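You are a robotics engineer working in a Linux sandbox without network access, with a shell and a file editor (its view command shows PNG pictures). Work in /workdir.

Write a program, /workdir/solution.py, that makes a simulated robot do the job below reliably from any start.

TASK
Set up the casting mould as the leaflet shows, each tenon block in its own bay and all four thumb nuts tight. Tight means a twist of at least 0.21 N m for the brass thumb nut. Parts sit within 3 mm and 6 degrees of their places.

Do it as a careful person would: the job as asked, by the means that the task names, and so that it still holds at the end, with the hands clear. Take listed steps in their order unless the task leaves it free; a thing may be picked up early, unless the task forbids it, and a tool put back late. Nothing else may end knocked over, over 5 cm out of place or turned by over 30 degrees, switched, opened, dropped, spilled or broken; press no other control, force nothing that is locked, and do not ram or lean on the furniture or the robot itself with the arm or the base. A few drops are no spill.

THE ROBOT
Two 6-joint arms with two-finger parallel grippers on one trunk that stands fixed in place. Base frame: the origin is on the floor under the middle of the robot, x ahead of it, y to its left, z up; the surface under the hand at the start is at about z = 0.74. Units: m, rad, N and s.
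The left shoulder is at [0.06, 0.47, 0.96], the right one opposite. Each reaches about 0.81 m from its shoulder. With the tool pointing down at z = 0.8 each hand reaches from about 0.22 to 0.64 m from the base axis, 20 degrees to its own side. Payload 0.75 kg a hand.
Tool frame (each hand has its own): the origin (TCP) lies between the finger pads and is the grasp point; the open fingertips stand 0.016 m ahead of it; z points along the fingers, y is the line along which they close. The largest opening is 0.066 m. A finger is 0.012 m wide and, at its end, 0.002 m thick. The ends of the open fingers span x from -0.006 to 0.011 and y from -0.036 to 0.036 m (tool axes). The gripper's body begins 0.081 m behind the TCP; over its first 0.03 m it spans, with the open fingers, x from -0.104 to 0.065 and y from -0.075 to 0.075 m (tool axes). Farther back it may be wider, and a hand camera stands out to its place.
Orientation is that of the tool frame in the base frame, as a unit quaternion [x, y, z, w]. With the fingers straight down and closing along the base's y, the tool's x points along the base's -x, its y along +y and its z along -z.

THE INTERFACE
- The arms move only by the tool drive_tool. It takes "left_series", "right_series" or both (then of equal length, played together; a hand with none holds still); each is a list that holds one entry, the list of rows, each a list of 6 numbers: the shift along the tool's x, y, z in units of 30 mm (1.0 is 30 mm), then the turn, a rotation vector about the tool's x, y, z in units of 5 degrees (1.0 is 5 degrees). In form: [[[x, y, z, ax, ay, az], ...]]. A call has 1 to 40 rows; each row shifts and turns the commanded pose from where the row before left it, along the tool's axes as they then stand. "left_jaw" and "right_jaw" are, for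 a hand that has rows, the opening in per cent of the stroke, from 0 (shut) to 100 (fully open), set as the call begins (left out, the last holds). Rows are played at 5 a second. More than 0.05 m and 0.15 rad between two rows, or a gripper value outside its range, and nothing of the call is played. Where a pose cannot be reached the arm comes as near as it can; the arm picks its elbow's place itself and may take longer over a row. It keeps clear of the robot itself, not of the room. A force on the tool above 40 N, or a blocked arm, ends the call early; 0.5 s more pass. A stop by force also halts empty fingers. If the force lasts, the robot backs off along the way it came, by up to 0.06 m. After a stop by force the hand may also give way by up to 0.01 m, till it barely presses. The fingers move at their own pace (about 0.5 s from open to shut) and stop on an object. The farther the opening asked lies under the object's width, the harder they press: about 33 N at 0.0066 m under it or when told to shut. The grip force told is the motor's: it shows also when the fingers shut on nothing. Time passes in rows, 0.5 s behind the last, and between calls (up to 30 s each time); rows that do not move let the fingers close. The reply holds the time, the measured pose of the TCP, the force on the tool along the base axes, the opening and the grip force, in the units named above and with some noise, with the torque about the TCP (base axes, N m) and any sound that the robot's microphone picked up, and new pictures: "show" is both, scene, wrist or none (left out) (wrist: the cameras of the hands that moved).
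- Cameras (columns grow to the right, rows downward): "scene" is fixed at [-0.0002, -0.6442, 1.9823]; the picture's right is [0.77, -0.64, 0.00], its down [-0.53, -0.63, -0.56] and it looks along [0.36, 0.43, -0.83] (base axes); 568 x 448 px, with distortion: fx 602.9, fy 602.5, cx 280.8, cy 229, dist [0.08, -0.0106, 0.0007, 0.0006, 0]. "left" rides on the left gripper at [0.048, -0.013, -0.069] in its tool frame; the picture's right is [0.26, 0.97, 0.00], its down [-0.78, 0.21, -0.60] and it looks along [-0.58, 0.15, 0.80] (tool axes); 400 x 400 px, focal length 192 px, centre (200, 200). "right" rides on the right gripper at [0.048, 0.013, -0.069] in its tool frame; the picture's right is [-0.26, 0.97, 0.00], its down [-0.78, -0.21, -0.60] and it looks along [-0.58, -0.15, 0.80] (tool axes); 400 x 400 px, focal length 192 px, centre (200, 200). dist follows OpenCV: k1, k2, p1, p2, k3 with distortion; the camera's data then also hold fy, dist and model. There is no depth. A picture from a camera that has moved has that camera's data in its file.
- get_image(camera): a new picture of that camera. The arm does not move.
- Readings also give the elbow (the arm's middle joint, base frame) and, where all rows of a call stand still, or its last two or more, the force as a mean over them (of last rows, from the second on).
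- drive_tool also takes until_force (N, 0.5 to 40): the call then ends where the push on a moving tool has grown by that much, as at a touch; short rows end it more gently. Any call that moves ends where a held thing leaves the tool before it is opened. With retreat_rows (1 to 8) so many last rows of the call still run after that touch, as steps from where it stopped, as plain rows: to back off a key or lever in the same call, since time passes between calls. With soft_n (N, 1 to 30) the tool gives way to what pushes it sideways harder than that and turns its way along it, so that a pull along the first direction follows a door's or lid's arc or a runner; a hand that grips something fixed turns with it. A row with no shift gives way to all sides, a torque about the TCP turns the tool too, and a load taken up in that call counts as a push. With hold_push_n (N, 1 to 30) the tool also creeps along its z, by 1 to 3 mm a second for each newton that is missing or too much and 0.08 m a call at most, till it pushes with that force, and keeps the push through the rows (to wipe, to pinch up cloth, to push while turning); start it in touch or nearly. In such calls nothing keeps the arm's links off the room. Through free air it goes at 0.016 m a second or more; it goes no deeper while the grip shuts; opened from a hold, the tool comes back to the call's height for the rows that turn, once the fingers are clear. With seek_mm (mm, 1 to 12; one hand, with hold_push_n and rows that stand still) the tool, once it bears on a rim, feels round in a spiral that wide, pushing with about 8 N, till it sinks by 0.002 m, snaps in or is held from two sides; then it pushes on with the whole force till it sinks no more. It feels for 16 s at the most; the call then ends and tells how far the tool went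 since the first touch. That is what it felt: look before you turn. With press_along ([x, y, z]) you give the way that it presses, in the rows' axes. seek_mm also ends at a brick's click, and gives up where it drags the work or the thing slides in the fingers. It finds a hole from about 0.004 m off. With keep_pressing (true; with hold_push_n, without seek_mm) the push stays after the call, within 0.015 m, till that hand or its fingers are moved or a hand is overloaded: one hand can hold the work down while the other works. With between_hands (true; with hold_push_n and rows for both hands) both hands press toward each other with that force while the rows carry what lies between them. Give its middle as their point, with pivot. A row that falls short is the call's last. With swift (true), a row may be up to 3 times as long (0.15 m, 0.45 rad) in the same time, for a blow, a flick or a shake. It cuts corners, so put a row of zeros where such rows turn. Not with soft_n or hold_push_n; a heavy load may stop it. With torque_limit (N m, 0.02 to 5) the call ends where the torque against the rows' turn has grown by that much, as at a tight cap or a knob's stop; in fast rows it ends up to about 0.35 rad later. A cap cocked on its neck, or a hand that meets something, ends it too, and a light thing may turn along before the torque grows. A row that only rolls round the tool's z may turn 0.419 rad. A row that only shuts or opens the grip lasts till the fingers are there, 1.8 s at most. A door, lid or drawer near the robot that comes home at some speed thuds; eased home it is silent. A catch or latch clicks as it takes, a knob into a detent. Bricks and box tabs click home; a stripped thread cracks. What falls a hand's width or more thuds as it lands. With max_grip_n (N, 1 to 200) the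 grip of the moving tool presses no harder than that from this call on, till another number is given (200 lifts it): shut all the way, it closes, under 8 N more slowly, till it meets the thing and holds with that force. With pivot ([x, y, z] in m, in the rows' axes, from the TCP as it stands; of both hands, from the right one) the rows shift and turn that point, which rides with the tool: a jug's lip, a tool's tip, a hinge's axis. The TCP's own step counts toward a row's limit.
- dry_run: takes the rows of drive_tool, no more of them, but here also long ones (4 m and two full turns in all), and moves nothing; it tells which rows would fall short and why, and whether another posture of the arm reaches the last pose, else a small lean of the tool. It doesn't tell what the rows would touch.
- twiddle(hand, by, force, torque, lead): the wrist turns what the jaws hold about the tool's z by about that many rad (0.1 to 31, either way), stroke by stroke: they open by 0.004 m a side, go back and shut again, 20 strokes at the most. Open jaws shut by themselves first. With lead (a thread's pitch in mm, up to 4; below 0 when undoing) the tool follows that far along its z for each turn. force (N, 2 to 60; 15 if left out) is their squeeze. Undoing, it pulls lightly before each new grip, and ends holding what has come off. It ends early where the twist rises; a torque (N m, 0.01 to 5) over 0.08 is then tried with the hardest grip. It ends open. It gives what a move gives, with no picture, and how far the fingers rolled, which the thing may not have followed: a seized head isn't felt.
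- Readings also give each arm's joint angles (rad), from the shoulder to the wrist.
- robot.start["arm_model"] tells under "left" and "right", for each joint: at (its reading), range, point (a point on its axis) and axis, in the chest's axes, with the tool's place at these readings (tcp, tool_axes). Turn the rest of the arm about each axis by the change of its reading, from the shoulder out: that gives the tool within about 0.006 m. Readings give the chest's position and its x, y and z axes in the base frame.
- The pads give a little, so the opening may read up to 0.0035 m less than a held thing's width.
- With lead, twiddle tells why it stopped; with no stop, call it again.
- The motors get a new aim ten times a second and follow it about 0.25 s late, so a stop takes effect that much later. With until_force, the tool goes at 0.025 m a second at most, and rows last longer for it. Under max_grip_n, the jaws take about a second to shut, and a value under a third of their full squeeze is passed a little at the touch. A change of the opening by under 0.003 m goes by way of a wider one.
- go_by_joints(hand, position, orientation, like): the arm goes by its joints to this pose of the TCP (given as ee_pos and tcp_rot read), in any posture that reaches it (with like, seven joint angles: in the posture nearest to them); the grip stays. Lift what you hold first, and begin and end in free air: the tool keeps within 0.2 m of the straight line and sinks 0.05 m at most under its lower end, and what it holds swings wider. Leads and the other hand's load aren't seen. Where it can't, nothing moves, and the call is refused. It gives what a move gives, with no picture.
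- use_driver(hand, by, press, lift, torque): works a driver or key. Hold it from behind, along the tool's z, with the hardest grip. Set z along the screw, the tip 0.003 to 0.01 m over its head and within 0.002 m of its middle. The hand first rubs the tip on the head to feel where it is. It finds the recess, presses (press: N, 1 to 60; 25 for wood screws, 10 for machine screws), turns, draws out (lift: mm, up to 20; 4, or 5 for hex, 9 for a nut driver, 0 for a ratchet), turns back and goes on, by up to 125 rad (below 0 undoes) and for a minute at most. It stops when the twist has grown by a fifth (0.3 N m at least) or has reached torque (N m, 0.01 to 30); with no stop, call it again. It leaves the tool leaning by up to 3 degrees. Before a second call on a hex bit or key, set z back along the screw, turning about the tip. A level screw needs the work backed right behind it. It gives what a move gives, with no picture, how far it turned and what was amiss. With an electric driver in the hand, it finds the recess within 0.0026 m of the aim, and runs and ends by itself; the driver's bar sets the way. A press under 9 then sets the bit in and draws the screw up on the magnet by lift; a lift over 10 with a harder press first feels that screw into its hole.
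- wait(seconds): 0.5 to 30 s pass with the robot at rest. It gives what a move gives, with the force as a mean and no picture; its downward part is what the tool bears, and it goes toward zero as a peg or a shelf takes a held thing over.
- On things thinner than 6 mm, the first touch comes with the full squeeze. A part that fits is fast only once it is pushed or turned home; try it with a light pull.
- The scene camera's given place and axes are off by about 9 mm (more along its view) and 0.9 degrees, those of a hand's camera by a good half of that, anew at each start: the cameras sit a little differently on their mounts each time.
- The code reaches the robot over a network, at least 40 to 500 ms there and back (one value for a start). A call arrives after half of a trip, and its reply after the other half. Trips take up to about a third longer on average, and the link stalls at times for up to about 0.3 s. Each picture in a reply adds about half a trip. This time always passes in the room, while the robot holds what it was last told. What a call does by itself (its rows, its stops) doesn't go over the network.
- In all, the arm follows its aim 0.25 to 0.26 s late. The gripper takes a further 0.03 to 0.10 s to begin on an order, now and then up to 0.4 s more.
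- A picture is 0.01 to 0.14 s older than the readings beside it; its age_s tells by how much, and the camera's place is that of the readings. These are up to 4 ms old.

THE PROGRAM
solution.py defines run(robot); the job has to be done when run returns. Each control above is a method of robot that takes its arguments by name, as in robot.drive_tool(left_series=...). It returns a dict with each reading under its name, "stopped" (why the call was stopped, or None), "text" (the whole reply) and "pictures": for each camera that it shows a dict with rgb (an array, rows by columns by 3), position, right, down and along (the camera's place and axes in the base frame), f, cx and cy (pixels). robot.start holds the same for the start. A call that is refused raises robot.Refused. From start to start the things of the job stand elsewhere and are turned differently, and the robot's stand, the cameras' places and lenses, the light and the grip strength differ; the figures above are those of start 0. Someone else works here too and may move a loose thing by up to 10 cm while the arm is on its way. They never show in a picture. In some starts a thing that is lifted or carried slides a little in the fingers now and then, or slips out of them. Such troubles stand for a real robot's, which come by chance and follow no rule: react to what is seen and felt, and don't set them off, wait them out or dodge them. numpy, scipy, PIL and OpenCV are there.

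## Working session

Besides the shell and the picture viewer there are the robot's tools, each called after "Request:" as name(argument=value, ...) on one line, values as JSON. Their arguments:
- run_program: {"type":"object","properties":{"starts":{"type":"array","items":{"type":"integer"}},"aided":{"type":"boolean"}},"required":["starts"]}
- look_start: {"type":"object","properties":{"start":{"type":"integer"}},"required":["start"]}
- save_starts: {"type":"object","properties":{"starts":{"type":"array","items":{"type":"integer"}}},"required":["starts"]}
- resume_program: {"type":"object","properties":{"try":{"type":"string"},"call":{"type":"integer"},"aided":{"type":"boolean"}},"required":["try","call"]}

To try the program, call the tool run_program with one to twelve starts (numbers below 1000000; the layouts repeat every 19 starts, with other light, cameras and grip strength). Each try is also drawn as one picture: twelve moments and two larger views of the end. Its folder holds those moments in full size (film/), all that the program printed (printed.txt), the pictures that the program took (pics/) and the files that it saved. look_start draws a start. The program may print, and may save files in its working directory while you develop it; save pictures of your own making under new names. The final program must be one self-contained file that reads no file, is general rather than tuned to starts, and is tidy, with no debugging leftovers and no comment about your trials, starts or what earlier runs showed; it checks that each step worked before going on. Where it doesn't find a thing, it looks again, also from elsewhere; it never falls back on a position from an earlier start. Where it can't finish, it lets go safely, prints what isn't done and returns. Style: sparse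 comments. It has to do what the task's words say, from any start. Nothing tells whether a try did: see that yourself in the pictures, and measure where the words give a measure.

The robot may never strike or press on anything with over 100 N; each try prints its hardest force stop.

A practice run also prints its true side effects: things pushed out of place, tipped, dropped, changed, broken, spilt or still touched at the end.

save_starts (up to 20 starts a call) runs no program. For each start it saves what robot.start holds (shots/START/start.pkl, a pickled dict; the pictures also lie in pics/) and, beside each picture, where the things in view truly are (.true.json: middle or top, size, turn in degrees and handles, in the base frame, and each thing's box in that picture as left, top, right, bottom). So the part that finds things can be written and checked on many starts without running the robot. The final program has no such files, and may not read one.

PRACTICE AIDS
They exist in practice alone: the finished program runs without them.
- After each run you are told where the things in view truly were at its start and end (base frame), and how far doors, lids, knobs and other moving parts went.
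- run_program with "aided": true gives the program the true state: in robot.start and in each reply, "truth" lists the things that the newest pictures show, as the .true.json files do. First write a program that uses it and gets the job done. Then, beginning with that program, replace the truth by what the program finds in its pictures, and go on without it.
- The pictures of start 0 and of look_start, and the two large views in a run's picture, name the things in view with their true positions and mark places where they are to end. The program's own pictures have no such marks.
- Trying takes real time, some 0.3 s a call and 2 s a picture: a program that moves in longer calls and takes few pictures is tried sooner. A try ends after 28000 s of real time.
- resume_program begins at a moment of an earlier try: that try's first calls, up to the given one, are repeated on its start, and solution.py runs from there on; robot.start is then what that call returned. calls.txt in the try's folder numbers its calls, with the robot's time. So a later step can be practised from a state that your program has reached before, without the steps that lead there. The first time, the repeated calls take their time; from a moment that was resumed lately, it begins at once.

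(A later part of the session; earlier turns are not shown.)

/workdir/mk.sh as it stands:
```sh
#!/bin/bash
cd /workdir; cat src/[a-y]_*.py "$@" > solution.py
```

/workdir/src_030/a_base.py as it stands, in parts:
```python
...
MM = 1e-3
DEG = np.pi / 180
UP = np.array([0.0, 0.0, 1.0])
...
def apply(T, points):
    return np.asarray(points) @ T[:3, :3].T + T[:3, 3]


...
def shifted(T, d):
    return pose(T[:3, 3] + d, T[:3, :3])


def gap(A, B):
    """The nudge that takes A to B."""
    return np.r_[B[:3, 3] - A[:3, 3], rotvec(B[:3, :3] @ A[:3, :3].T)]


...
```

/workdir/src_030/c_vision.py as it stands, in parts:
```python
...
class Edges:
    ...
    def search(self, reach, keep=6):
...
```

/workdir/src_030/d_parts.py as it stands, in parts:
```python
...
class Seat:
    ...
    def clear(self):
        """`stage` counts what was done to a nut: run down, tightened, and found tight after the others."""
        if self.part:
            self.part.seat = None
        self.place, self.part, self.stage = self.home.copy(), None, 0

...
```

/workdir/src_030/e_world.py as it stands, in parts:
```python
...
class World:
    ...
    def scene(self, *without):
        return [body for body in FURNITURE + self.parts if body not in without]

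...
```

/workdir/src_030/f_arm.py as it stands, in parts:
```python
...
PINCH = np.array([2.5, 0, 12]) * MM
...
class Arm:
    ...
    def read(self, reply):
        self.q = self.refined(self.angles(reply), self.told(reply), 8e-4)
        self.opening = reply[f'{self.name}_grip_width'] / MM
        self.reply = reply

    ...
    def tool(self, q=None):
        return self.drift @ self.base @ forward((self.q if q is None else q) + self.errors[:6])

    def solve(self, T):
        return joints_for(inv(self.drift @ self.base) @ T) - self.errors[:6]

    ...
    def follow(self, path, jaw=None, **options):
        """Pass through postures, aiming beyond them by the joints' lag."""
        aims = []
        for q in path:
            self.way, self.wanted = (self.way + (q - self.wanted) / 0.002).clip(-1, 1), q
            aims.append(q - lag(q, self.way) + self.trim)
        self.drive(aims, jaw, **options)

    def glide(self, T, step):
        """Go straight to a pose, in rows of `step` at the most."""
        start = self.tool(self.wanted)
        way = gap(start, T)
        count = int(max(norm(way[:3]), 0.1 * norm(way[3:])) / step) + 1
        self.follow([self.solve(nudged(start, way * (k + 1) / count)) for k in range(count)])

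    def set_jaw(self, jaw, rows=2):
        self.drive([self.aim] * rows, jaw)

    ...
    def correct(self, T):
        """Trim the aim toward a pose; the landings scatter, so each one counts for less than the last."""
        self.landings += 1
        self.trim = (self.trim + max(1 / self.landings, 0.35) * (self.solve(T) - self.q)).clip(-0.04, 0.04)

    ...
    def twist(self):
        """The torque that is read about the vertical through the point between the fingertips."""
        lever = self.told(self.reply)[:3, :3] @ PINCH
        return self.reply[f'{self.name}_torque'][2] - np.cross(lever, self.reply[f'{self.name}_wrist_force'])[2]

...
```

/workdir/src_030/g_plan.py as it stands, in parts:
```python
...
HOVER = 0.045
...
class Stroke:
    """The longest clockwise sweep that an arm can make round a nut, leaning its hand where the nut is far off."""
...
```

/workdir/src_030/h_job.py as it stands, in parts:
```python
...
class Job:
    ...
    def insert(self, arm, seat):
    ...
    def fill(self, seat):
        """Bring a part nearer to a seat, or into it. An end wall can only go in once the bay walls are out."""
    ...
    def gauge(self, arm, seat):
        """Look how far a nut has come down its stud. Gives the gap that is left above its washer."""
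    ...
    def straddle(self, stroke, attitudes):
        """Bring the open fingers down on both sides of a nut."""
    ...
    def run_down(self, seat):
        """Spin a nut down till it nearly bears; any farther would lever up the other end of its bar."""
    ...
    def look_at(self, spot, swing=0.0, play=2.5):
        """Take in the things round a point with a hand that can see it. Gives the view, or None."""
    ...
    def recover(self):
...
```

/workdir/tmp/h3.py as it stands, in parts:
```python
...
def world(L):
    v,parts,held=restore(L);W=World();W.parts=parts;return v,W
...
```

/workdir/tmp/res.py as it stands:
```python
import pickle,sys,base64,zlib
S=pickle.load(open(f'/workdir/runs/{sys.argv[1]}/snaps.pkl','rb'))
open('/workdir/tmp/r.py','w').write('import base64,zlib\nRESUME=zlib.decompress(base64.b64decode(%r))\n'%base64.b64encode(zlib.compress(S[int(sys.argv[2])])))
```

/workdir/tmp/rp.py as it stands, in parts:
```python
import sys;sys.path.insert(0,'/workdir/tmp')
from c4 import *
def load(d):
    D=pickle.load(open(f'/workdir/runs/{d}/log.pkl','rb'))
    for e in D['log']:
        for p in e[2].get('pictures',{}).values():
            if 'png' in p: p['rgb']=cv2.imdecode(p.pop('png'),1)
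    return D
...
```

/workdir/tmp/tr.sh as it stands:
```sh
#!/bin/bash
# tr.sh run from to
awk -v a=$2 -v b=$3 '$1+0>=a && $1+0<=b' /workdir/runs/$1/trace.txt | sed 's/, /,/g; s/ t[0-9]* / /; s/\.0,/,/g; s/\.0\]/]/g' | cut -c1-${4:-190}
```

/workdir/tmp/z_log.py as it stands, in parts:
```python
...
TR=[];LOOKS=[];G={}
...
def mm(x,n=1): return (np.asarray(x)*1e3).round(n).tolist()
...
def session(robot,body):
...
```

```bash
cd /workdir && grep -h "SNAP" runs/030_start39/trace.txt | tail -16; tmp/tr.sh 030_start39 900 1400 170 | grep -v "look#" | grep -E "NUT|turn|SNAP" | head -70
```

```text
725 t1553 SNAP thumb nut at (-96, 42) mm on the plate
757 t1607 SNAP run thumb nut at (-96, 42) mm on the plate
786 t1736 SNAP thumb nut at (-96, -42) mm on the plate
810 t1780 SNAP run thumb nut at (-96, -42) mm on the plate
842 t1937 SNAP tighten thumb nut at (96, 42) mm on the plate
896 t2056 SNAP tighten thumb nut at (-96, -42) mm on the plate
959 t2190 SNAP tighten thumb nut at (96, -42) mm on the plate
1024 t2331 SNAP tighten thumb nut at (96, -42) mm on the plate
1031 t2345 SNAP tighten thumb nut at (96, -42) mm on the plate
1084 t2455 SNAP tighten thumb nut at (-96, 42) mm on the plate
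1138 t2563 SNAP tighten thumb nut at (96, 42) mm on the plate
1160 t2612 SNAP tighten thumb nut at (-96, -42) mm on the plate
1197 t2694 SNAP tighten thumb nut at (96, -42) mm on the plate
1231 t2765 SNAP tighten thumb nut at (-96, 42) mm on the plate
1245 t2791 SNAP tighten thumb nut at (-96, 42) mm on the plate
1280 t2863 SNAP end
904   turn 5 42 tw-0.03 Mz-0.03 F[12,15,-4] w41.7 g0 end [-2.2,0.6,-3.4] back [-2.5,0.2,1.9]
906   turn 5 42 tw-0.03 Mz-0.03 F[9,10,-3] w41.7 g0 end [-2.5,1,-2.4] back [-1.2,0.4,0.2]
909   turn 5 0 tw0.07 Mz0.07 F[10,12,-1] w29.4 g23 end [0,0.1,-0.7] back [-0.7,1,0.9]
912   turn 5 0 tw0.04 Mz0.04 F[14,17,1] w28.7 g23 end [0.8,0.6,1.4] back [-0.9,-0.2,0.2]
915   turn 5 0 tw0.03 Mz0.03 F[12,14,2] w28.5 g23 end [0.1,-0.1,0.3] back [-1.2,0.3,0.4]
918   turn 5 0 tw0.03 Mz0.03 F[15,19,0] w29.1 g22 end [0.3,0.5,0.2] back [-0.8,0.5,0.5]
921   turn 5 0 tw0.01 Mz0.01 F[11,14,-1] w29.0 g23 end [-0,-0.1,0.5] back [-0.1,-0.5,0.4]
924   turn 5 0 tw0.05 Mz0.05 F[11,14,-2] w28.7 g23 end [-0.2,-0.3,-0.1] back [0.4,0.2,0.4]
927   turn 5 0 tw0.04 Mz0.04 F[17,22,-1] w28.4 g23 end [0.5,0.3,-0.1] back [-0,0.2,0.2]
930   turn 5 0 tw0.05 Mz0.05 F[17,21,0] w28.9 g23 end [0.8,0.2,0] back [-0.3,-0.8,0.8]
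933   turn 5 0 tw0.02 Mz0.02 F[-7,-8,-5] w29.2 g23 end [-0.4,-0.9,0.7] back [0.1,0,0.4]
936   turn 5 0 tw0.02 Mz0.02 F[8,10,-4] w28.9 g23 end [0.4,0.4,0.2] back [-1.1,0.1,0.7]
939   turn 5 0 tw0.07 Mz0.07 F[8,9,0] w28.6 g23 end [-0.2,-0.3,1.3] back [-0.4,0.1,0.4]
942   turn 5 0 tw0.35 Mz0.35 F[16,19,-2] w28.3 g23 end [0.3,0.3,0.3] back [-0.2,-0.4,-0.2]
945   turn 5 0 tw0.03 Mz0.03 F[15,18,-3] w28.6 g22 end [0.5,0.7,-0.7] back [-0.5,0,-0.3]
948   turn 5 0 tw0.03 Mz0.03 F[16,20,0] w29.0 g22 end [0.4,0.4,-1] back [0.3,-0.7,0.3]
951   turn 5 0 tw0.09 Mz0.09 F[16,20,0] w28.8 g23 end [1,0.5,-0.5] back [-0.2,0.1,0.5]
954   turn 5 0 tw0.10 Mz0.10 F[10,13,-1] w28.6 g24 end [0.2,0.1,-0.5] back [-0.4,0.1,-0.6]
957   turn 5 0 tw0.10 Mz0.10 F[12,16,-4] w29.0 g23 end [0.6,0.6,-0.7] back [0.1,0.1,0.6]
959 NUT twist 0.25
959 SNAP tighten thumb nut at (96,-42) mm on the plate
959 NUT R /48 arc75
966   turn 5 42 tw-0.01 Mz-0.01 F[18,15,-6] w41.7 g0 end [-3.4,4.1,-3.5] back [2.2,-0.2,2.8]
968   turn 5 42 tw-0.02 Mz-0.03 F[20,15,-6] w41.7 g0 end [-3,1.5,-5.2] back [1.1,0.3,2]
971   turn 5 0 tw0.03 Mz0.02 F[22,16,-7] w28.5 g23 end [1.2,0.8,2.2] back [0.5,-0.1,0.1]
974   turn 5 0 tw0.08 Mz0.07 F[17,12,-2] w28.5 g23 end [0.2,-0.2,1.1] back [1.1,0.2,1.2]
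977   turn 5 0 tw-0.03 Mz-0.05 F[17,12,-2] w28.7 g24 end [0.5,0,1.6] back [0.6,0.2,0.3]
980   turn 5 0 tw0.08 Mz0.07 F[13,10,-5] w28.3 g23 end [0.3,0.1,0.5] back [0.1,-0.4,-0]
983   turn 5 0 tw0.09 Mz0.09 F[20,16,-4] w28.5 g21 end [1.2,0.6,1.6] back [0.4,0.1,-0.4]
986   turn 5 0 tw0.19 Mz0.18 F[23,18,-6] w28.6 g23 end [1.6,0.9,0.4] back [0.3,-0.5,-0.2]
989   turn 5 0 tw0.17 Mz0.16 F[23,18,-6] w28.5 g23 end [1.6,0.5,0.6] back [0.8,0.1,0.3]
992   turn 5 0 tw0.14 Mz0.14 F[23,19,-5] w28.4 g23 end [1.5,0.6,0.9] back [0.1,0.4,0.2]
995   turn 5 0 tw0.18 Mz0.17 F[18,14,-6] w28.1 g22 end [1.7,0.6,0.7] back [-0.2,0.5,-0.2]
998   turn 5 0 tw0.21 Mz0.20 F[23,17,-4] w28.2 g24 end [1.6,0.2,0.7] back [1.2,-0.3,-0.2]
1001   turn 5 0 tw0.21 Mz0.20 F[20,15,-4] w29.1 g23 end [0.6,-0.8,0.8] back [-0.9,1.7,-0.2]
1004   turn 5 0 tw0.12 Mz0.11 F[18,13,-4] w29.2 g23 end [-0.3,-1.7,-0.5] back [0,0.2,1.2]
1007   turn 5 0 tw0.13 Mz0.12 F[19,13,-4] w28.4 g23 end [-0.4,-1.8,0.6] back [-1,0.2,0.1]
1010   turn 5 0 tw0.11 Mz0.10 F[22,16,-4] w28.0 g23 end [2.6,-2.2,0.4] back [0.2,-0.1,0]
1013   turn 5 0 tw0.13 Mz0.12 F[23,17,-4] w25.6 g23 end [3.1,-4.4,0.4] back [0.3,-0.9,-0.2]
1024 SNAP tighten thumb nut at (96,-42) mm on the plate
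1024 NUT R /48 arc75
1031 SNAP tighten thumb nut at (96,-42) mm on the plate
1031 NUT R /40 arc90
1038   turn 5 42 tw-0.02 Mz-0.03 F[19,15,-5] w42.0 g0 end [-2.4,4.1,-4.2] back [0.6,-0.7,1.8]
1040   turn 5 42 tw-0.01 Mz-0.02 F[21,15,-5] w42.0 g0 end [-2.2,4.5,-3.9] back [0.5,-0.2,1.5]
1043   turn 5 0 tw0.16 Mz0.16 F[20,16,-3] w29.2 g23 end [1.7,0.7,0.8] back [0.8,-0.7,0.7]
1046   turn 5 0 tw0.12 Mz0.11 F[19,14,-4] w29.0 g22 end [2.2,1.1,0.7] back [0.3,0.1,0.7]
1049   turn 5 0 tw0.21 Mz0.20 F[20,15,-3] w29.3 g23 end [2.2,1.1,0.6] back [0.3,-0.3,0.1]
1052   turn 5 0 tw0.16 Mz0.15 F[20,15,-3] w29.3 g23 end [1.9,0.8,-0] back [0.4,-0.5,0.4]
1055   turn 5 0 tw0.18 Mz0.17 F[20,15,-3] w29.2 g23 end [2.2,1,0.1] back [0.8,0.1,0]
1058   turn 5 0 tw0.16 Mz0.15 F[21,14,-4] w29.0 g23 end [1.7,0.4,-0.1] back [-0.4,-0.2,-0.4]
1061   turn 5 0 tw0.20 Mz0.19 F[19,14,-3] w29.4 g23 end [2.1,1.2,-0.1] back [0.3,0.3,-0.1]
1064   turn 5 0 tw0.20 Mz0.19 F[17,12,-3] w29.5 g23 end [1.8,1.1,-0.6] back [-0,-0.3,0.6]
1067   turn 5 0 tw0.22 Mz0.21 F[19,14,-3] w29.5 g23 end [2.2,1.2,0.4] back [0.7,1,-0.2]
1070   turn 5 0 tw0.20 Mz0.19 F[19,13,-2] w29.2 g23 end [1.9,1,-0.6] back [0.7,0.1,-0.1]
1073   turn 5 0 tw0.21 Mz0.21 F[20,15,-4] w29.3 g23 end [1.8,1,-0.8] back [-0,-0.1,-0.6]
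1076   turn 5 0 tw0.22 Mz0.20 F[21,14,-4] w29.2 g22 end [1.3,0.5,-0.8] back [0.1,0.5,0.3]
1079   turn 5 0 tw0.18 Mz0.18 F[18,14,-2] w29.3 g23 end [1.9,0.7,-0.1] back [0.7,0.2,0.6]
1082   turn 5 0 tw0.24 Mz0.23 F[20,14,-2] w28.9 g23 end [2.2,1.2,-0.1] back [0,0.6,-0.4]
1084 NUT twist 0.25
1084 SNAP tighten thumb nut at (-96,42) mm on the plate
1084 NUT L /0 arc180
1090   turn 5 42 tw0.02 Mz0.02 F[0,-1,2] w42.0 g0 end [1.3,1.6,-3.8] back [0.1,3.2,-1.8]
1092   turn 5 42 tw0.04 Mz0.03 F[-10,10,1] w42.0 g0 end [0.1,-0.1,-2.6] back [0.1,0.8,-0.7]
1095   turn 5 0 tw0.12 Mz0.11 F[-10,11,1] w28.6 g23 end [0,-1.1,-1.4] back [1.5,0,0.3]
1098   turn 5 0 tw0.10 Mz0.10 F[2,-2,6] w28.8 g23 end [0.2,-1.4,-0.1] back [0.7,1.8,-0.3]
1101   turn 5 0 tw0.07 Mz0.06 F[-9,11,4] w29.1 g23 end [-0.2,-0.5,0.1] back [0.9,1.1,0.1]
1104   turn 5 0 tw0.17 Mz0.17 F[-1,1,4] w28.5 g23 end [0.2,-1.1,-0] back [0.3,0.9,-0.8]
1107   turn 5 0 tw0.09 Mz0.09 F[-4,4,6] w28.3 g23 end [-0.1,-0.4,-0.4] back [0.6,1.3,-0.2]
1110   turn 5 0 tw0.09 Mz0.09 F[-5,5,5] w29.0 g23 end [-0.3,-0.8,0.1] back [0.1,0.8,-0.5]
```

```bash
cd /workdir && cat tmp/tw2.py; export OPENBLAS_NUM_THREADS=1; python3 - <<'E'
import pickle
L=pickle.load(open('runs/030_start39/log.pkl','rb'))['log']
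for i in (843,844,845,846,847,848,849,850):
    n,k,c=L[i][:3]
    print(i,n,{a:b for a,b in k.items() if 'series' not in a}, [ (t['name'] if 'name' in t else list(t)) for t in c.get('truth',[])][:20] if isinstance(c.get('truth'),list) else c.get('truth'))
for i in range(843,860):
    c=L[i][2]
    if c.get('truth'):
        print(c['truth'] if not isinstance(c['truth'],list) else [t for t in c['truth'] if 'nut' in str(t)]);break
E
```

```text
import pickle,sys,re
import numpy as np
for run in sys.argv[1:]:
    print('=====',run)
    L=pickle.load(open(f'/workdir/runs/{run}/log.pkl','rb'))['log'];cur=None
    def state(n,seat):
        T=L[n-1][2].get('truth') or []
        bars=[t for t in T if 'bar' in t['name']];ends=[t for t in T if 'end wall' in t['name'] or 'bay wall' in t['name']]
        if not bars: return None
        ya=np.mean([(t['yaw']+180)%180-90 for t in bars]);c=np.mean([t['centre'] for t in bars],0)
        a=np.radians(ya);R=np.array([[np.cos(a),-np.sin(a)],[np.sin(a),np.cos(a)]])
        nuts=[t for t in T if 'nut' in t['name']]
        if len(bars)==2: p=c[:2]+R@np.array(seat)/1e3
        else: p=c[:2]+R@np.array([seat[0],0])/1e3
        nuts=[t for t in nuts if np.linalg.norm(np.array(t['centre'][:2])-p)<.02]
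        return ya,(nuts[0]['yaw']-ya if nuts else np.nan),(np.array(nuts[0]['centre']) if nuts else p)
    def out():
        if not cur or not cur['T']: return
        S=cur['S'];d=lambda a,b:(a-b+180)%360-180
        print(cur['n'],'g%.0f'%np.median(cur['g']),'idle',cur['I'],' '.join('%.0f(%s/%s)'%(100*(t-np.mean(cur['I'])),*(('%.0f'%d(a[1],b[1])).replace('nan','?') if a and b else '?','%.0f'%(a[0]-b[0]) if a and b else '?')) for t,a,b in zip(cur['T'],S,S[1:]+[None])))
    for l in open(f'/workdir/runs/{run}/trace.txt'):
        n=int(l.split()[0]) if l[0].isdigit() else 0
        if 'SNAP' in l:
            out();cur=dict(n=re.search(r'\((.*)\)',l)[1],T=[],I=[],S=[],g=[]) if 'tighten' in l else None
            if cur: seat=eval(cur['n'])
        elif cur is None: continue
        elif ' NUT ' in l and 'arc' in l: cur['n']+=l.strip().split('NUT')[1]
        elif '  gap' in l and cur['I']: cur['S'].append(state(n,seat))
        elif '  turn' in l:
            m=re.search(r'turn \d+ (\d+) tw(\S+) .* w(\S+) g(\d+)',l)
            if m[1]=='0': cur['T'].append(float(m[2]));cur['g'].append(float(m[4]))
            else: cur['I'].append(float(m[2]))
    out()
843 drive_tool {'left_jaw': 63.63636363636363} ['red tenon block', 'green tenon block', 'blue tenon block', 'yellow end wall', 'yellow end wall', 'white bay wall', 'white bay wall', 'white bay wall', 'white bay wall', 'aluminium clamp bar', 'aluminium clamp bar', 'thick red washer', 'thick red washer', 'thick red washer', 'thick red washer', 'brass thumb nut']
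844 get_image {'camera': 'left'} ['red tenon block', 'green tenon block', 'blue tenon block', 'yellow end wall', 'yellow end wall', 'white bay wall', 'white bay wall', 'white bay wall', 'white bay wall', 'aluminium clamp bar', 'aluminium clamp bar', 'thick red washer', 'thick red washer', 'thick red washer', 'thick red washer', 'brass thumb nut']
845 drive_tool {} ['red tenon block', 'green tenon block', 'blue tenon block', 'yellow end wall', 'yellow end wall', 'white bay wall', 'white bay wall', 'white bay wall', 'white bay wall', 'aluminium clamp bar', 'aluminium clamp bar', 'thick red washer', 'thick red washer', 'thick red washer', 'thick red washer', 'brass thumb nut']
846 drive_tool {} ['red tenon block', 'green tenon block', 'blue tenon block', 'yellow end wall', 'yellow end wall', 'white bay wall', 'white bay wall', 'white bay wall', 'white bay wall', 'aluminium clamp bar', 'aluminium clamp bar', 'thick red washer', 'thick red washer', 'thick red washer', 'thick red washer', 'brass thumb nut']
847 drive_tool {} ['red tenon block', 'green tenon block', 'blue tenon block', 'yellow end wall', 'yellow end wall', 'white bay wall', 'white bay wall', 'white bay wall', 'white bay wall', 'aluminium clamp bar', 'aluminium clamp bar', 'thick red washer', 'thick red washer', 'thick red washer', 'thick red washer', 'brass thumb nut']
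848 drive_tool {'left_jaw': 63.63636363636363} ['red tenon block', 'green tenon block', 'blue tenon block', 'yellow end wall', 'yellow end wall', 'white bay wall', 'white bay wall', 'white bay wall', 'white bay wall', 'aluminium clamp bar', 'aluminium clamp bar', 'thick red washer', 'thick red washer', 'thick red washer', 'thick red washer', 'brass thumb nut']
849 drive_tool {'left_jaw': 63.63636363636363} ['red tenon block', 'green tenon block', 'blue tenon block', 'yellow end wall', 'yellow end wall', 'white bay wall', 'white bay wall', 'white bay wall', 'white bay wall', 'aluminium clamp bar', 'aluminium clamp bar', 'thick red washer', 'thick red washer', 'thick red washer', 'thick red washer', 'brass thumb nut']
850 drive_tool {'left_jaw': 63.63636363636363} ['red tenon block', 'green tenon block', 'blue tenon block', 'yellow end wall', 'yellow end wall', 'white bay wall', 'white bay wall', 'white bay wall', 'white bay wall', 'aluminium clamp bar', 'aluminium clamp bar', 'thick red washer', 'thick red washer', 'thick red washer', 'thick red washer', 'brass thumb nut']
[{'name': 'brass thumb nut', 'centre': [0.398, -0.019, 0.846], 'size': [0.03, 0.03, 0.016], 'yaw': -179.0, 'tilt': 0, 'foot_top_z': [0.838, 0.854]}]
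```

```bash
cd /workdir && cat > tmp/x_tq.py <<'E'
G['cap']=9e9
def truth(job):
    T=job.robot.log[-1][2].get('truth') or []
    return ' '.join('%s%s y%.0f'%(t['name'].split()[-1],mm(t['centre'],0),t['yaw']) for t in T if 'nut' in t['name'] or 'bar' in t['name'])
def sweep(job,stroke,att,jaw,limit,**kw):
    arm,tools=stroke.arm,stroke.tools(att)
    bearing=[shifted(T,-min(0.5*k,2)*MM*UP) for k,T in enumerate(tools)]
    t0=job.robot.time;hit=False
    try: arm.follow([arm.wanted]*2+list(arm.solve(np.array(bearing))),jaw,torque_limit=limit,**kw)
    except Trouble: hit=True
    tw=arm.twist();ang=gap(tools[0],arm.tool())[5]/DEG
    why=arm.reply['stopped']
    if hit:
        arm.set_jaw(42,2);arm.glide(shifted(arm.tool(),0.03*UP),7*MM);job.straddle(stroke,att)
    else:
        arm.follow([arm.wanted]+list(arm.solve(tools[::-1])),42);arm.landings=2;arm.correct(tools[0])
    g=job.gauge(arm,stroke.seat)
    print0('L%.2f j%d %s a%.0f %s gap%.2f | %s'%(limit,jaw,'HIT' if hit else '-',ang,G['tw'][:44],g*1e3,truth(job)),(why or '')[:90] if hit and not G.get('said') else '')
    if hit: G['said']=1
    return hit
import builtins;print0=builtins.print
def body(job):
    nuts=[job.steps[-1][k] for k in (0,3,1,2)]
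    for seat in nuts[:3]:
        stroke=Stroke(job.arms,seat,job.world.scene(seat.part));print0('==',seat,TR[-1])
        try:
            job.straddle(stroke,stroke.short)
            sweep(job,stroke,stroke.short,42,0.1)
            L,miss=0.15,0
            for k in range(26):
                if sweep(job,stroke,stroke.short,0,L): L,miss=L+0.05,0
                else: miss+=1
                if L>0.16 and miss>3 or L>0.52: break
        except Trouble as e: print0('T',e)
        stroke.arm.glide(shifted(stroke.arm.tool(stroke.arm.wanted),HOVER*UP),7*MM)
def run(robot): session(robot,body)
E
python3 tmp/res.py 030_start39 842 && ./mk.sh tmp/z_log.py tmp/r.py tmp/x_tq.py && sed -n 840,845p runs/030_start39/calls.txt
```

```text
840 1934.6 s drive_tool
841 1934.9 s get_image
842 1937.4 s drive_tool
843 1942.6 s drive_tool
844 1947.0 s drive_tool
845 1947.3 s get_image
```

Request:
resume_program(try="030_start39", call=842, aided=true)

```text
start 39: the program ran to its end; ended at 2144 s after 95 calls; force stops 0; side effects: none; picture: runs/031_start39/film.png
truly, at the start (base frame, m): red tenon block middle [0.307, -0.15, 0.756], turned -5.0 degrees; green tenon block middle [0.391, -0.24, 0.768], turned 58.0 degrees; blue tenon block middle [0.521, -0.268, 0.768], turned -22.0 degrees; yellow end wall middle [0.581, 0.277, 0.775], turned -90.0 degrees; yellow end wall middle [0.628, 0.277, 0.775], turned -90.0 degrees; white bay wall middle [0.397, 0.277, 0.773], turned -90.0 degrees; white bay wall middle [0.442, 0.277, 0.773], turned -90.0 degrees; white bay wall middle [0.487, 0.277, 0.773], turned -90.0 degrees; white bay wall middle [0.532, 0.277, 0.773], turned -90.0 degrees; aluminium clamp bar middle [0.51, -0.127, 0.768], turned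 -90.0 degrees; aluminium clamp bar middle [0.51, -0.183, 0.768], turned -90.0 degrees; thick red washer middle [0.409, -0.327, 0.756], turned -58.0 degrees; thick red washer middle [0.497, -0.409, 0.744], turned 18.0 degrees; thick red washer middle [0.466, -0.333, 0.756], turned 65.0 degrees; thick red washer middle [0.425, -0.438, 0.744], turned -112.0 degrees; brass thumb nut middle [0.343, -0.377, 0.748], turned -104.0 degrees
truly, at the end (base frame, m): red tenon block middle [0.445, 0.064, 0.785], turned 88.0 degrees; green tenon block middle [0.491, 0.063, 0.785], turned -91.0 degrees; blue tenon block middle [0.537, 0.062, 0.785], turned 88.0 degrees; yellow end wall middle [0.419, 0.182, 0.76], turned 174.0 degrees; yellow end wall middle [0.492, 0.1, 0.792], turned -1.0 degrees; white bay wall middle [0.513, 0.016, 0.795], turned 89.0 degrees; white bay wall middle [0.559, 0.011, 0.795], turned -91.0 degrees; white bay wall middle [0.418, 0.014, 0.795], turned -94.0 degrees; white bay wall middle [0.47, 0.011, 0.795], turned -88.0 degrees; aluminium clamp bar middle [0.52, -0.151, 0.768], turned -90.0 degrees; aluminium clamp bar middle [0.489, -0.024, 0.83], turned -91.0 degrees; thick red washer middle [0.24, 0.089, 0.744], turned 98.0 degrees; thick red washer middle [0.585, -0.027, 0.83], turned 93.0 degrees; thick red washer middle [0.587, 0.057, 0.783], turned -55.0 degrees; thick red washer middle [0.393, -0.022, 0.851], turned -2.0 degrees; brass thumb nut middle [0.307, 0.064, 0.748], turned -37.0 degrees
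8.0] y-37 
L0.15 j0 - a-38 tw0.01 Mz0.01 F[16, 14, -3] w28.5 g23 gap-0.31 | bar[520.0, -151.0, 768.0] y-90 bar[494.0, -18.0, 822.0] y-88 nut[307.0, 64.0, 748.0] y-37 
L0.15 j0 - a-38 tw-0.01 Mz-0.02 F[16, 12, -5] w28.6 g23 gap-0.45 | bar[520.0, -151.0, 768.0] y-90 bar[495.0, -19.0, 823.0] y-88 nut[307.0, 64.0, 748.0] y-37 
L0.15 j0 - a-38 tw0.03 Mz0.01 F[21, 14, -6] w28.7 g23 gap-0.55 | bar[520.0, -151.0, 768.0] y-90 bar[495.0, -19.0, 823.0] y-88 nut[307.0, 64.0, 748.0] y-37 
L0.15 j0 - a-38 tw0.01 Mz0.00 F[20, 14, -4] w29.1 g23 gap-0.69 | bar[520.0, -151.0, 768.0] y-90 bar[495.0, -19.0, 824.0] y-88 nut[307.0, 64.0, 748.0] y-37 
L0.15 j0 - a-38 tw0.00 Mz0.00 F[21, 17, -6] w28.7 g23 gap-0.85 | bar[520.0, -151.0, 768.0] y-90 bar[495.0, -19.0, 824.0] y-88 nut[307.0, 64.0, 748.0] y-37 
L0.15 j0 - a-38 tw0.08 Mz0.06 F[22, 16, -4] w28.6 g24 gap-1.04 | bar[520.0, -151.0, 768.0] y-90 bar[495.0, -19.0, 826.0] y-88 nut[307.0, 64.0, 748.0] y-37 
L0.15 j0 - a-38 tw-0.05 Mz-0.06 F[11, 8, -5] w29.3 g23 gap-1.13 | bar[520.0, -151.0, 768.0] y-90 bar[495.0, -19.0, 827.0] y-88 nut[307.0, 64.0, 748.0] y-37 
L0.15 j0 - a-38 tw0.06 Mz0.05 F[19, 14, -5] w29.2 g23 gap-1.39 | bar[520.0, -151.0, 768.0] y-90 bar[494.0, -19.0, 827.0] y-89 nut[307.0, 64.0, 748.0] y-37 
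L0.15 j0 - a-38 tw0.02 Mz0.01 F[23, 17, -5] w28.7 g24 gap-1.58 | bar[520.0, -151.0, 768.0] y-90 bar[494.0, -19.0, 828.0] y-89 nut[307.0, 64.0, 748.0] y-37 
L0.15 j0 - a-38 tw0.19 Mz0.16 F[22, 14, -6] w28.6 g23 gap-1.72 | bar[520.0, -151.0, 768.0] y-90 bar[494.0, -20.0, 829.0] y-89 nut[307.0, 64.0, 748.0] y-37 
L0.15 j0 HIT a-32 tw-0.32 Mz-0.30 F[-4, -1, -1] w28.4 g22stopp gap-1.87 | bar[520.0, -151.0, 768.0] y-90 bar[494.0, -20.0, 829.0] y-89 nut[307.0, 64.0, 748.0] y-37 stopped in row 8 (right hand): the torque grew by the amount asked; the commanded pose is 
L0.20 j0 - a-38 tw0.09 Mz0.08 F[20, 15, -6] w29.7 g23 gap-1.81 | bar[520.0, -151.0, 768.0] y-90 bar[494.0, -20.0, 830.0] y-89 nut[307.0, 64.0, 748.0] y-37 
L0.20 j0 - a-37 tw0.37 Mz0.35 F[21, 15, -6] w28.7 g22 gap-1.82 | bar[520.0, -151.0, 768.0] y-90 bar[494.0, -20.0, 830.0] y-89 nut[307.0, 64.0, 748.0] y-37 
L0.20 j0 - a-38 tw0.03 Mz0.01 F[24, 18, -7] w28.4 g22 gap-2.29 | bar[520.0, -151.0, 768.0] y-90 bar[493.0, -22.0, 830.0] y-90 nut[307.0, 64.0, 748.0] y-37 
L0.20 j0 - a-38 tw0.13 Mz0.12 F[24, 17, -7] w25.7 g22 gap-3.43 | bar[520.0, -151.0, 768.0] y-90 bar[489.0, -24.0, 830.0] y-91 nut[307.0, 64.0, 748.0] y-37 
seated 19 stages [1, 1, 1, 1] troubles 3 cpu 7
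```

```bash
cd /workdir; cut -c1-70 runs/031_start39/printed.txt | head -40; grep -m1 "torque grew" runs/031_start39/printed.txt | cut -c150-; python3 - <<'E'
import pickle
L=pickle.load(open('/workdir/runs/031_start39/log.pkl','rb'))['log']
for n,k,c,*_ in L:
    if c.get('stopped'): print(c['text'])
E
```

```text
== thumb nut at (96, 42) mm on the plate 0 t0 NUT L /40 arc90
T the nut does not show on its stud
== thumb nut at (-96, -42) mm on the plate 4 t1936 NUT R /4 arc180
T the nut does not show on its stud
== thumb nut at (96, -42) mm on the plate 8 t1948 NUT R /52 arc75
L0.10 j42 - a-37 tw-0.00 Mz0.00 F[18, 16, -7] w41.6 g0 gap1.35 | bar[5
L0.15 j0 - a-38 tw0.05 Mz0.03 F[20, 14, -4] w29.1 g23 gap1.33 | bar[52
L0.15 j0 - a-38 tw0.02 Mz0.01 F[19, 15, -4] w28.6 g23 gap1.04 | bar[52
L0.15 j0 - a-38 tw-0.02 Mz-0.03 F[19, 15, -5] w28.5 g23 gap0.90 | bar[
L0.15 j0 - a-38 tw0.00 Mz-0.01 F[17, 12, -3] w29.3 g23 gap0.74 | bar[5
L0.15 j0 - a-38 tw0.02 Mz0.01 F[13, 10, -7] w29.0 g23 gap0.50 | bar[52
L0.15 j0 - a-38 tw0.06 Mz0.05 F[22, 17, -5] w28.7 g23 gap0.48 | bar[52
L0.15 j0 - a-38 tw-0.04 Mz-0.05 F[16, 12, -4] w28.5 g23 gap0.12 | bar[
L0.15 j0 - a-38 tw0.04 Mz0.02 F[19, 14, -4] w29.1 g22 gap-0.09 | bar[5
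L0.15 j0 - a-38 tw0.03 Mz0.02 F[22, 18, -5] w29.2 g23 gap-0.17 | bar[5
L0.15 j0 - a-38 tw0.01 Mz0.01 F[16, 14, -3] w28.5 g23 gap-0.31 | bar[5
L0.15 j0 - a-38 tw-0.01 Mz-0.02 F[16, 12, -5] w28.6 g23 gap-0.45 | bar
L0.15 j0 - a-38 tw0.03 Mz0.01 F[21, 14, -6] w28.7 g23 gap-0.55 | bar[5
L0.15 j0 - a-38 tw0.01 Mz0.00 F[20, 14, -4] w29.1 g23 gap-0.69 | bar[5
L0.15 j0 - a-38 tw0.00 Mz0.00 F[21, 17, -6] w28.7 g23 gap-0.85 | bar[5
L0.15 j0 - a-38 tw0.08 Mz0.06 F[22, 16, -4] w28.6 g24 gap-1.04 | bar[5
L0.15 j0 - a-38 tw-0.05 Mz-0.06 F[11, 8, -5] w29.3 g23 gap-1.13 | bar[
L0.15 j0 - a-38 tw0.06 Mz0.05 F[19, 14, -5] w29.2 g23 gap-1.39 | bar[5
L0.15 j0 - a-38 tw0.02 Mz0.01 F[23, 17, -5] w28.7 g24 gap-1.58 | bar[5
L0.15 j0 - a-38 tw0.19 Mz0.16 F[22, 14, -6] w28.6 g23 gap-1.72 | bar[5
L0.15 j0 HIT a-32 tw-0.32 Mz-0.30 F[-4, -1, -1] w28.4 g22stopp gap-1.8
L0.20 j0 - a-38 tw0.09 Mz0.08 F[20, 15, -6] w29.7 g23 gap-1.81 | bar[5
L0.20 j0 - a-37 tw0.37 Mz0.35 F[21, 15, -6] w28.7 g22 gap-1.82 | bar[5
L0.20 j0 - a-38 tw0.03 Mz0.01 F[24, 18, -7] w28.4 g22 gap-2.29 | bar[5
L0.20 j0 - a-38 tw0.13 Mz0.12 F[24, 17, -7] w25.7 g22 gap-3.43 | bar[5
seated 19 stages [1, 1, 1, 1] troubles 3 cpu 7
0, 748.0] y-37 stopped in row 8 (right hand): the torque grew by the amount asked; the commanded pose is 
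time: 2098.0
left_ee_pos: [0.2843, 0.4687, 1.0764]
left_tcp_rot: [0.001, 0.999, -0.003, 0.048]
left_wrist_force: [0.9, 0.0, -0.2]
left_torque: [0.02, 0.0, 0.02]
left_grip_width: 0.042
left_grip_force: 0.0
left_joint angles: [0.0, -0.508, 0.0, 1.998, 0.007, 1.557, -0.003]
left_elbow: [-0.0334, 0.4686, 1.2494]
right_ee_pos: [0.5913, -0.0256, 0.8549]
right_tcp_rot: [-0.356, 0.826, 0.17, 0.402]
right_wrist_force: [-4.5, -1.4, -1.3]
right_torque: [0.04, -0.33, -0.3]
right_grip_width: 0.0284
right_grip_force: 21.8
right_joint angles: [0.665, 0.866, 0.0, 1.157, 0.469, 0.246, -0.553]
right_elbow: [0.2694, -0.3052, 1.1099]
right joints allow a turn about the tool's z of: [3.665, -2.443]
chest position: [0.0003, -0.0, 0.9598]
chest axes: [[1.0, 0.0, -0.0002], [0.0, 1.0, -0.0001], [0.0002, 0.0001, 1.0]]
stopped in row 8 (right hand): the torque grew by the amount asked; the commanded pose is now the measured one
```

View /workdir/runs/031_start39/film.png

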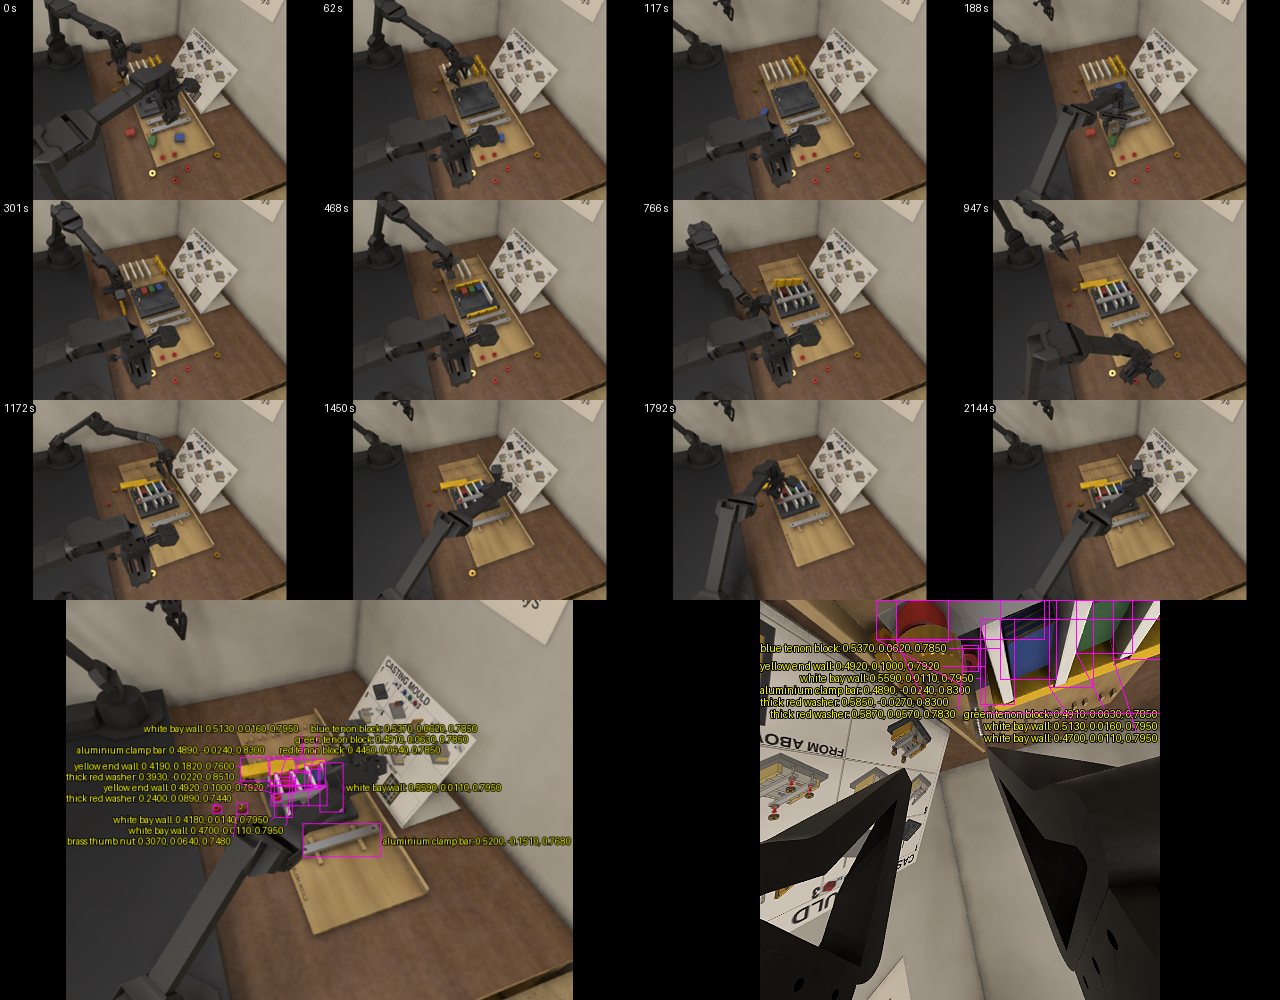

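```bash
cd /workdir && cat tmp/rp.py | head -20; cat > tmp/idle.py <<'E'
import sys;sys.path.insert(0,'/workdir/tmp')
from rp import *
import re
np.set_printoptions(suppress=True,linewidth=200,precision=0)
for run in sys.argv[1:]:
    L=pickle.load(open(f'/workdir/runs/{run}/log.pkl','rb'))['log'];seen=set()
    for l in open(f'/workdir/runs/{run}/trace.txt'):
        if ' NUT ' in l and 'arc' in l: name=l.split('NUT')[1].strip();k=0
        if re.search(r'turn \d+ 42 ',l):
            k+=1
            if k!=2 or name[0] in seen and int(name.split('/')[1].split()[0])<30: continue
            seen.add(name[0])
            n=int(l.split()[0]);a=name[0]=='R';nm='right' if a else 'left';sg=np.ones(6) if a else np.array([-1,1,1,-1,1,-1])
            q=[np.array(L[i][2][nm+'_joint angles'])[[0,1,3,4,5,6]]*sg for i in (n-3,n-2,n-1)];aim=[L[i][4][a][0] for i in (n-3,n-2,n-1)]
            print(run[-2:],name,'move',(q[1]-q[0])*1e3,'q-aim start',(q[2]-aim[2])*1e3,'end',(q[1]-aim[1])*1e3,re.search(r'end.*',l)[0].replace(', ',','))
E
export OPENBLAS_NUM_THREADS=1; python3 tmp/idle.py 030_start39 030_start42 030_start35 030_start41
```

```text
import sys;sys.path.insert(0,'/workdir/tmp')
from c4 import *
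def load(d):
    D=pickle.load(open(f'/workdir/runs/{d}/log.pkl','rb'))
    for e in D['log']:
        for p in e[2].get('pictures',{}).values():
            if 'png' in p: p['rgb']=cv2.imdecode(p.pop('png'),1)
    return D
class Replay:
    class Refused(Exception): pass
    def __init__(s,D): s.log=D['log'];s.start=D['start'];s.i=0
    def __getattr__(s,n):
        def f(**k):
            e=s.log[s.i];s.i+=1
            assert e[0]==n,(s.i,e[0],n)
            return e[2]
        return f
def unpack(d):
    v=Sight(dict(rgb=cv2.imdecode(d['png'],1),f=d['focus'][0],fy=d['focus'][1],cx=d['centre'][0]+.5,cy=d['centre'][1]+.5,dist=d['dist'],right=[1,0,0],down=[0,1,0],along=[0,0,1],position=[0,0,0]))
    v.T=d['T'];v.q=d['q'];v.opening=d['opening'];v.hand=[Body(fingers(d['opening']),d['hand'][0])] if d['hand'] else []
39 L /40 arc90 move [ 150. -132.  280. -625. -412. 1100.] q-aim start [ -156.   193.  -318.   629.   438. -1092.] end [ 147. -114.  267. -636. -403. 1110.] end [1.3,5.6,-5.4] back [0.0,-1.1,0.5]
39 R /4 arc180 move [ 18.  -4.  21. -58. -32. 689.] q-aim start [ -22.   53.  -29.   42.   28. -680.] end [ 17.   5.  36. -63. -44. 685.] end [-2.5,1.0,-2.4] back [-1.2,0.4,0.2]
39 R /48 arc75 move [ 169. -175.  368. -794. -548. 1204.] q-aim start [ -172.   219.  -378.   791.   556. -1207.] end [ 168. -158.  361. -814. -545. 1219.] end [-3.0,1.5,-5.2] back [1.1,0.3,2.0]
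39 R /40 arc90 move [ 151. -131.  276. -627. -412. 1098.] q-aim start [ -150.   174.  -272.   631.   413. -1092.] end [ 152. -130.  306. -628. -418. 1089.] end [-2.2,4.5,-3.9] back [0.5,-0.2,1.5]
39 L /44 arc90 move [ 164. -147.  309. -719. -476. 1171.] q-aim start [ -159.   186.  -316.   727.   489. -1174.] end [ 167. -137.  308. -734. -471. 1189.] end [1.3,5.2,-6.9] back [-0.1,-1.2,1.0]
39 R /48 arc105 move [ 178. -138.  286. -887. -554. 1363.] q-aim start [ -179.   173.  -278.   904.   560. -1365.] end [ 182. -124.  294. -896. -560. 1374.] end [-3.9,3.0,-6.4] back [0.8,-0.8,0.8]
42 L /44 arc60 move [ 164. -115.  246. -827. -321. 1255.] q-aim start [ -171.   123.  -215.   856.   302. -1286.] end [ 159. -105.  261. -835. -322. 1261.] end [3.1,5.0,-0.2] back [0.4,-1.1,3.3]
42 R /32 arc150 move [ 135.  -83.  176. -528. -307. 1081.] q-aim start [ -142.   112.  -158.   540.   298. -1098.] end [ 133.  -78.  193. -535. -306. 1083.] end [-4.2,2.1,-3.6] back [0.6,-1.2,0.5]
42 R /56 arc45 move [  204.   -41.   100. -1640.  -152.  2028.] q-aim start [ -207.    51.   -78.  1673.   151. -2060.] end [  199.   -37.   122. -1662.  -157.  2037.] end [-3.1,4.9,-1.2] back [1.2,-0.6,1.8]
42 L /48 arc60 move [  180.  -114.   234. -1024.  -356.  1449.] q-aim start [ -185.   130.  -230.  1071.   359. -1498.] end [  175.  -101.   244. -1035.  -358.  1453.] end [4.5,6.4,-1.5] back [-0.0,-1.3,0.6]
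42 R /32 arc150 move [ 136.  -80.  171. -526. -306. 1075.] q-aim start [ -141.   107.  -151.   544.   304. -1107.] end [ 133.  -82.  195. -541. -304. 1084.] end [-3.7,3.2,-4.2] back [0.2,0.2,0.2]
42 R /52 arc45 move [  190.   -45.    98. -1306.  -136.  1702.] q-aim start [ -198.    41.   -63.  1314.   133. -1710.] end [  184.   -50.   136. -1310.  -141.  1694.] end [-3.4,5.3,0.3] back [1.9,-1.6,2.0]
35 L /48 arc90 move [ 176. -145.  313. -827. -542. 1280.] q-aim start [ -170.   180.  -303.   835.   543. -1273.] end [ 182. -151.  343. -844. -552. 1293.] end [3.9,3.4,-6.0] back [1.2,-2.5,1.8]
35 L /48 arc75 move [ 173. -166.  348. -792. -532. 1224.] q-aim start [ -167.   205.  -354.   788.   552. -1203.] end [ 178. -170.  377. -803. -546. 1228.] end [4.1,3.6,-5.6] back [1.2,-1.7,3.3]
35 R /40 arc90 move [ 150. -122.  260. -643. -386. 1106.] q-aim start [ -143.   194.  -317.   616.   422. -1067.] end [ 158. -104.  255. -668. -395. 1143.] end [-4.1,1.9,-6.6] back [-0.1,1.2,2.1]
35 L /44 arc75 move [ 166. -159.  335. -698. -470. 1133.] q-aim start [ -150.   181.  -301.   690.   454. -1113.] end [ 175. -171.  381. -705. -491. 1137.] end [2.2,3.3,-8.3] back [-1.5,-0.3,0.5]
35 R /48 arc105 move [ 182. -126.  267. -914. -529. 1378.] q-aim start [ -176.   184.  -305.   877.   556. -1327.] end [ 188. -111.  264. -936. -543. 1416.] end [-4.0,0.8,-9.9] back [1.4,0.1,0.4]
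41 L /40 arc90 move [ 150. -122.  260. -637. -394. 1120.] q-aim start [ -155.   169.  -276.   633.   418. -1111.] end [ 149. -118.  275. -647. -397. 1120.] end [3.2,4.2,-5.9] back [-0.1,-1.9,0.8]
41 R /0 arc180 move [ -3.   7.  -7.  -2.  -1. 646.] q-aim start [   8.   24.  -28.    2.   21. -665.] end [ -6.  61. -31.   1.   8. 639.] end [-0.1,0.3,-2.4] back [-0.9,1.2,-0.6]
41 R /48 arc90 move [ 172. -160.  339. -770. -547. 1208.] q-aim start [ -171.   221.  -373.   800.   572. -1230.] end [ 179. -131.  308. -791. -540. 1230.] end [-4.7,2.9,-3.6] back [4.1,-0.5,4.2]
41 L /40 arc90 move [ 151. -122.  263. -625. -394. 1100.] q-aim start [ -154.   180.  -296.   628.   426. -1095.] end [ 150. -116.  278. -645. -398. 1113.] end [2.5,3.0,-6.3] back [0.9,-2.2,2.3]
41 R /44 arc90 move [ 163. -144.  308. -704. -471. 1157.] q-aim start [ -157.   210.  -347.   711.   499. -1158.] end [ 170. -117.  284. -717. -467. 1172.] end [-4.5,3.1,-2.6] back [2.4,1.1,4.7]
```

```bash
cd /workdir && cat > tmp/x_tq.py <<'E'
G['cap']=9e9
import builtins;print0=builtins.print
def truth(job):
    T=job.robot.log[-1][2].get('truth') or []
    return ' '.join('%s%s%.0f'%(t['name'].split()[-1][0],[int(x) for x in mm(t['centre'],0)],t['yaw']) for t in T if 'nut' in t['name'] or 'bar' in t['name'] and t['centre'][2]>.8).replace(', ',',')
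def sweep(job,stroke,att,jaw,limit,bend=np.zeros(3),slow=1,**kw):
    arm,tools=stroke.arm,stroke.tools(att);spot=stroke.seat.T[:3,3]+4*MM*UP
    path=arm.solve(np.array([shifted(T,-min(0.5*k,1)*MM*UP-bend*min(k/G.get('rampk',2),1)) for k,T in enumerate(tools)]))
    if slow>1: path=[path[0]]+[q for a,b in zip(path,path[1:]) for q in np.linspace(a,b,slow+1)[1:]]
    hit=False
    try: arm.follow([arm.wanted]*2+list(path),jaw,torque_limit=limit,**kw)
    except Trouble: hit=True
    tw=arm.twist();ang=gap(tools[0],arm.tool())[5]/DEG;end=apply(arm.tool(),PINCH)-spot;w=arm.opening
    if hit:
        arm.set_jaw(42,2);arm.glide(shifted(arm.tool(),0.03*UP),7*MM);job.straddle(stroke,att)
    else:
        arm.follow([arm.wanted]+list(arm.solve(tools[::-1])),42);arm.landings=2;arm.correct(tools[0])
    g=job.gauge(arm,stroke.seat) if jaw<30 else 0
    print0('L%.2f j%d %s a%.0f tw%.2f w%.1f end%s gap%.2f'%(limit,jaw,'HIT' if hit else '-',ang,tw,w,mm(end,0),g*1e3),truth(job) if jaw<30 else '')
    G['end']=end+MM*UP
    return hit
def ladder(job,stroke,L,n,**kw):
    miss=0
    for k in range(n):
        if sweep(job,stroke,stroke.short,0,L,**kw): L,miss=L+0.04,0;G['any']=1
        else: miss+=1
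        if G.get('any') and miss>1 or L>0.52: break
    G['any']=0
def up_(arm): arm.glide(shifted(arm.tool(arm.wanted),HOVER*UP),7*MM)
def body(job):
    far,near=job.steps[-1][1],job.steps[-1][3]
    job.world.parts.remove(near.part);near.clear()
    job.look_at(0.05*UP,0,8)
    job.mishap=np.array([-.188,.042,0]);job.search(NUT,.02)
    for k in range(5):
        try:
            if not near.part: job.fill(near)
        except Trouble as e: print0('T',e);job.recover()
    job.run_down(near)
    stroke=Stroke(job.arms,near,job.world.scene(near.part));print0('== near',TR[-1]);job.straddle(stroke,stroke.short)
    ladder(job,stroke,0.08,9);up_(stroke.arm)
    stroke=Stroke(job.arms,far,job.world.scene(far.part));print0('== far',TR[-1]);job.straddle(stroke,stroke.short)
    for k in (6,6,2,3,4): sweep(job,stroke,stroke.short[:k],42,0.1)
    bend=np.zeros(3)
    for k in range(3): sweep(job,stroke,stroke.short,42,0.1,bend);bend=bend+0.8*G['end']
    ladder(job,stroke,0.1,26,bend=bend);up_(stroke.arm)
    stroke=Stroke(job.arms,near,job.world.scene(near.part));print0('== near',TR[-1]);job.straddle(stroke,stroke.short)
    ladder(job,stroke,0.12,12)
    arm=stroke.arm
    for tq in (0.15,0.21,0.3):
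        r=job.robot.twiddle(hand=arm.name,by=0.8,force=40,torque=tq,lead=1.25);arm.read(r)
        print0(tq,[l for l in r['text'].split('\n') if not l.startswith(('left','right','time','chest'))],truth(job))
def run(robot): session(robot,body)
E
./mk.sh tmp/z_log.py tmp/r.py tmp/x_tq.py
```

```text
(no output)
```

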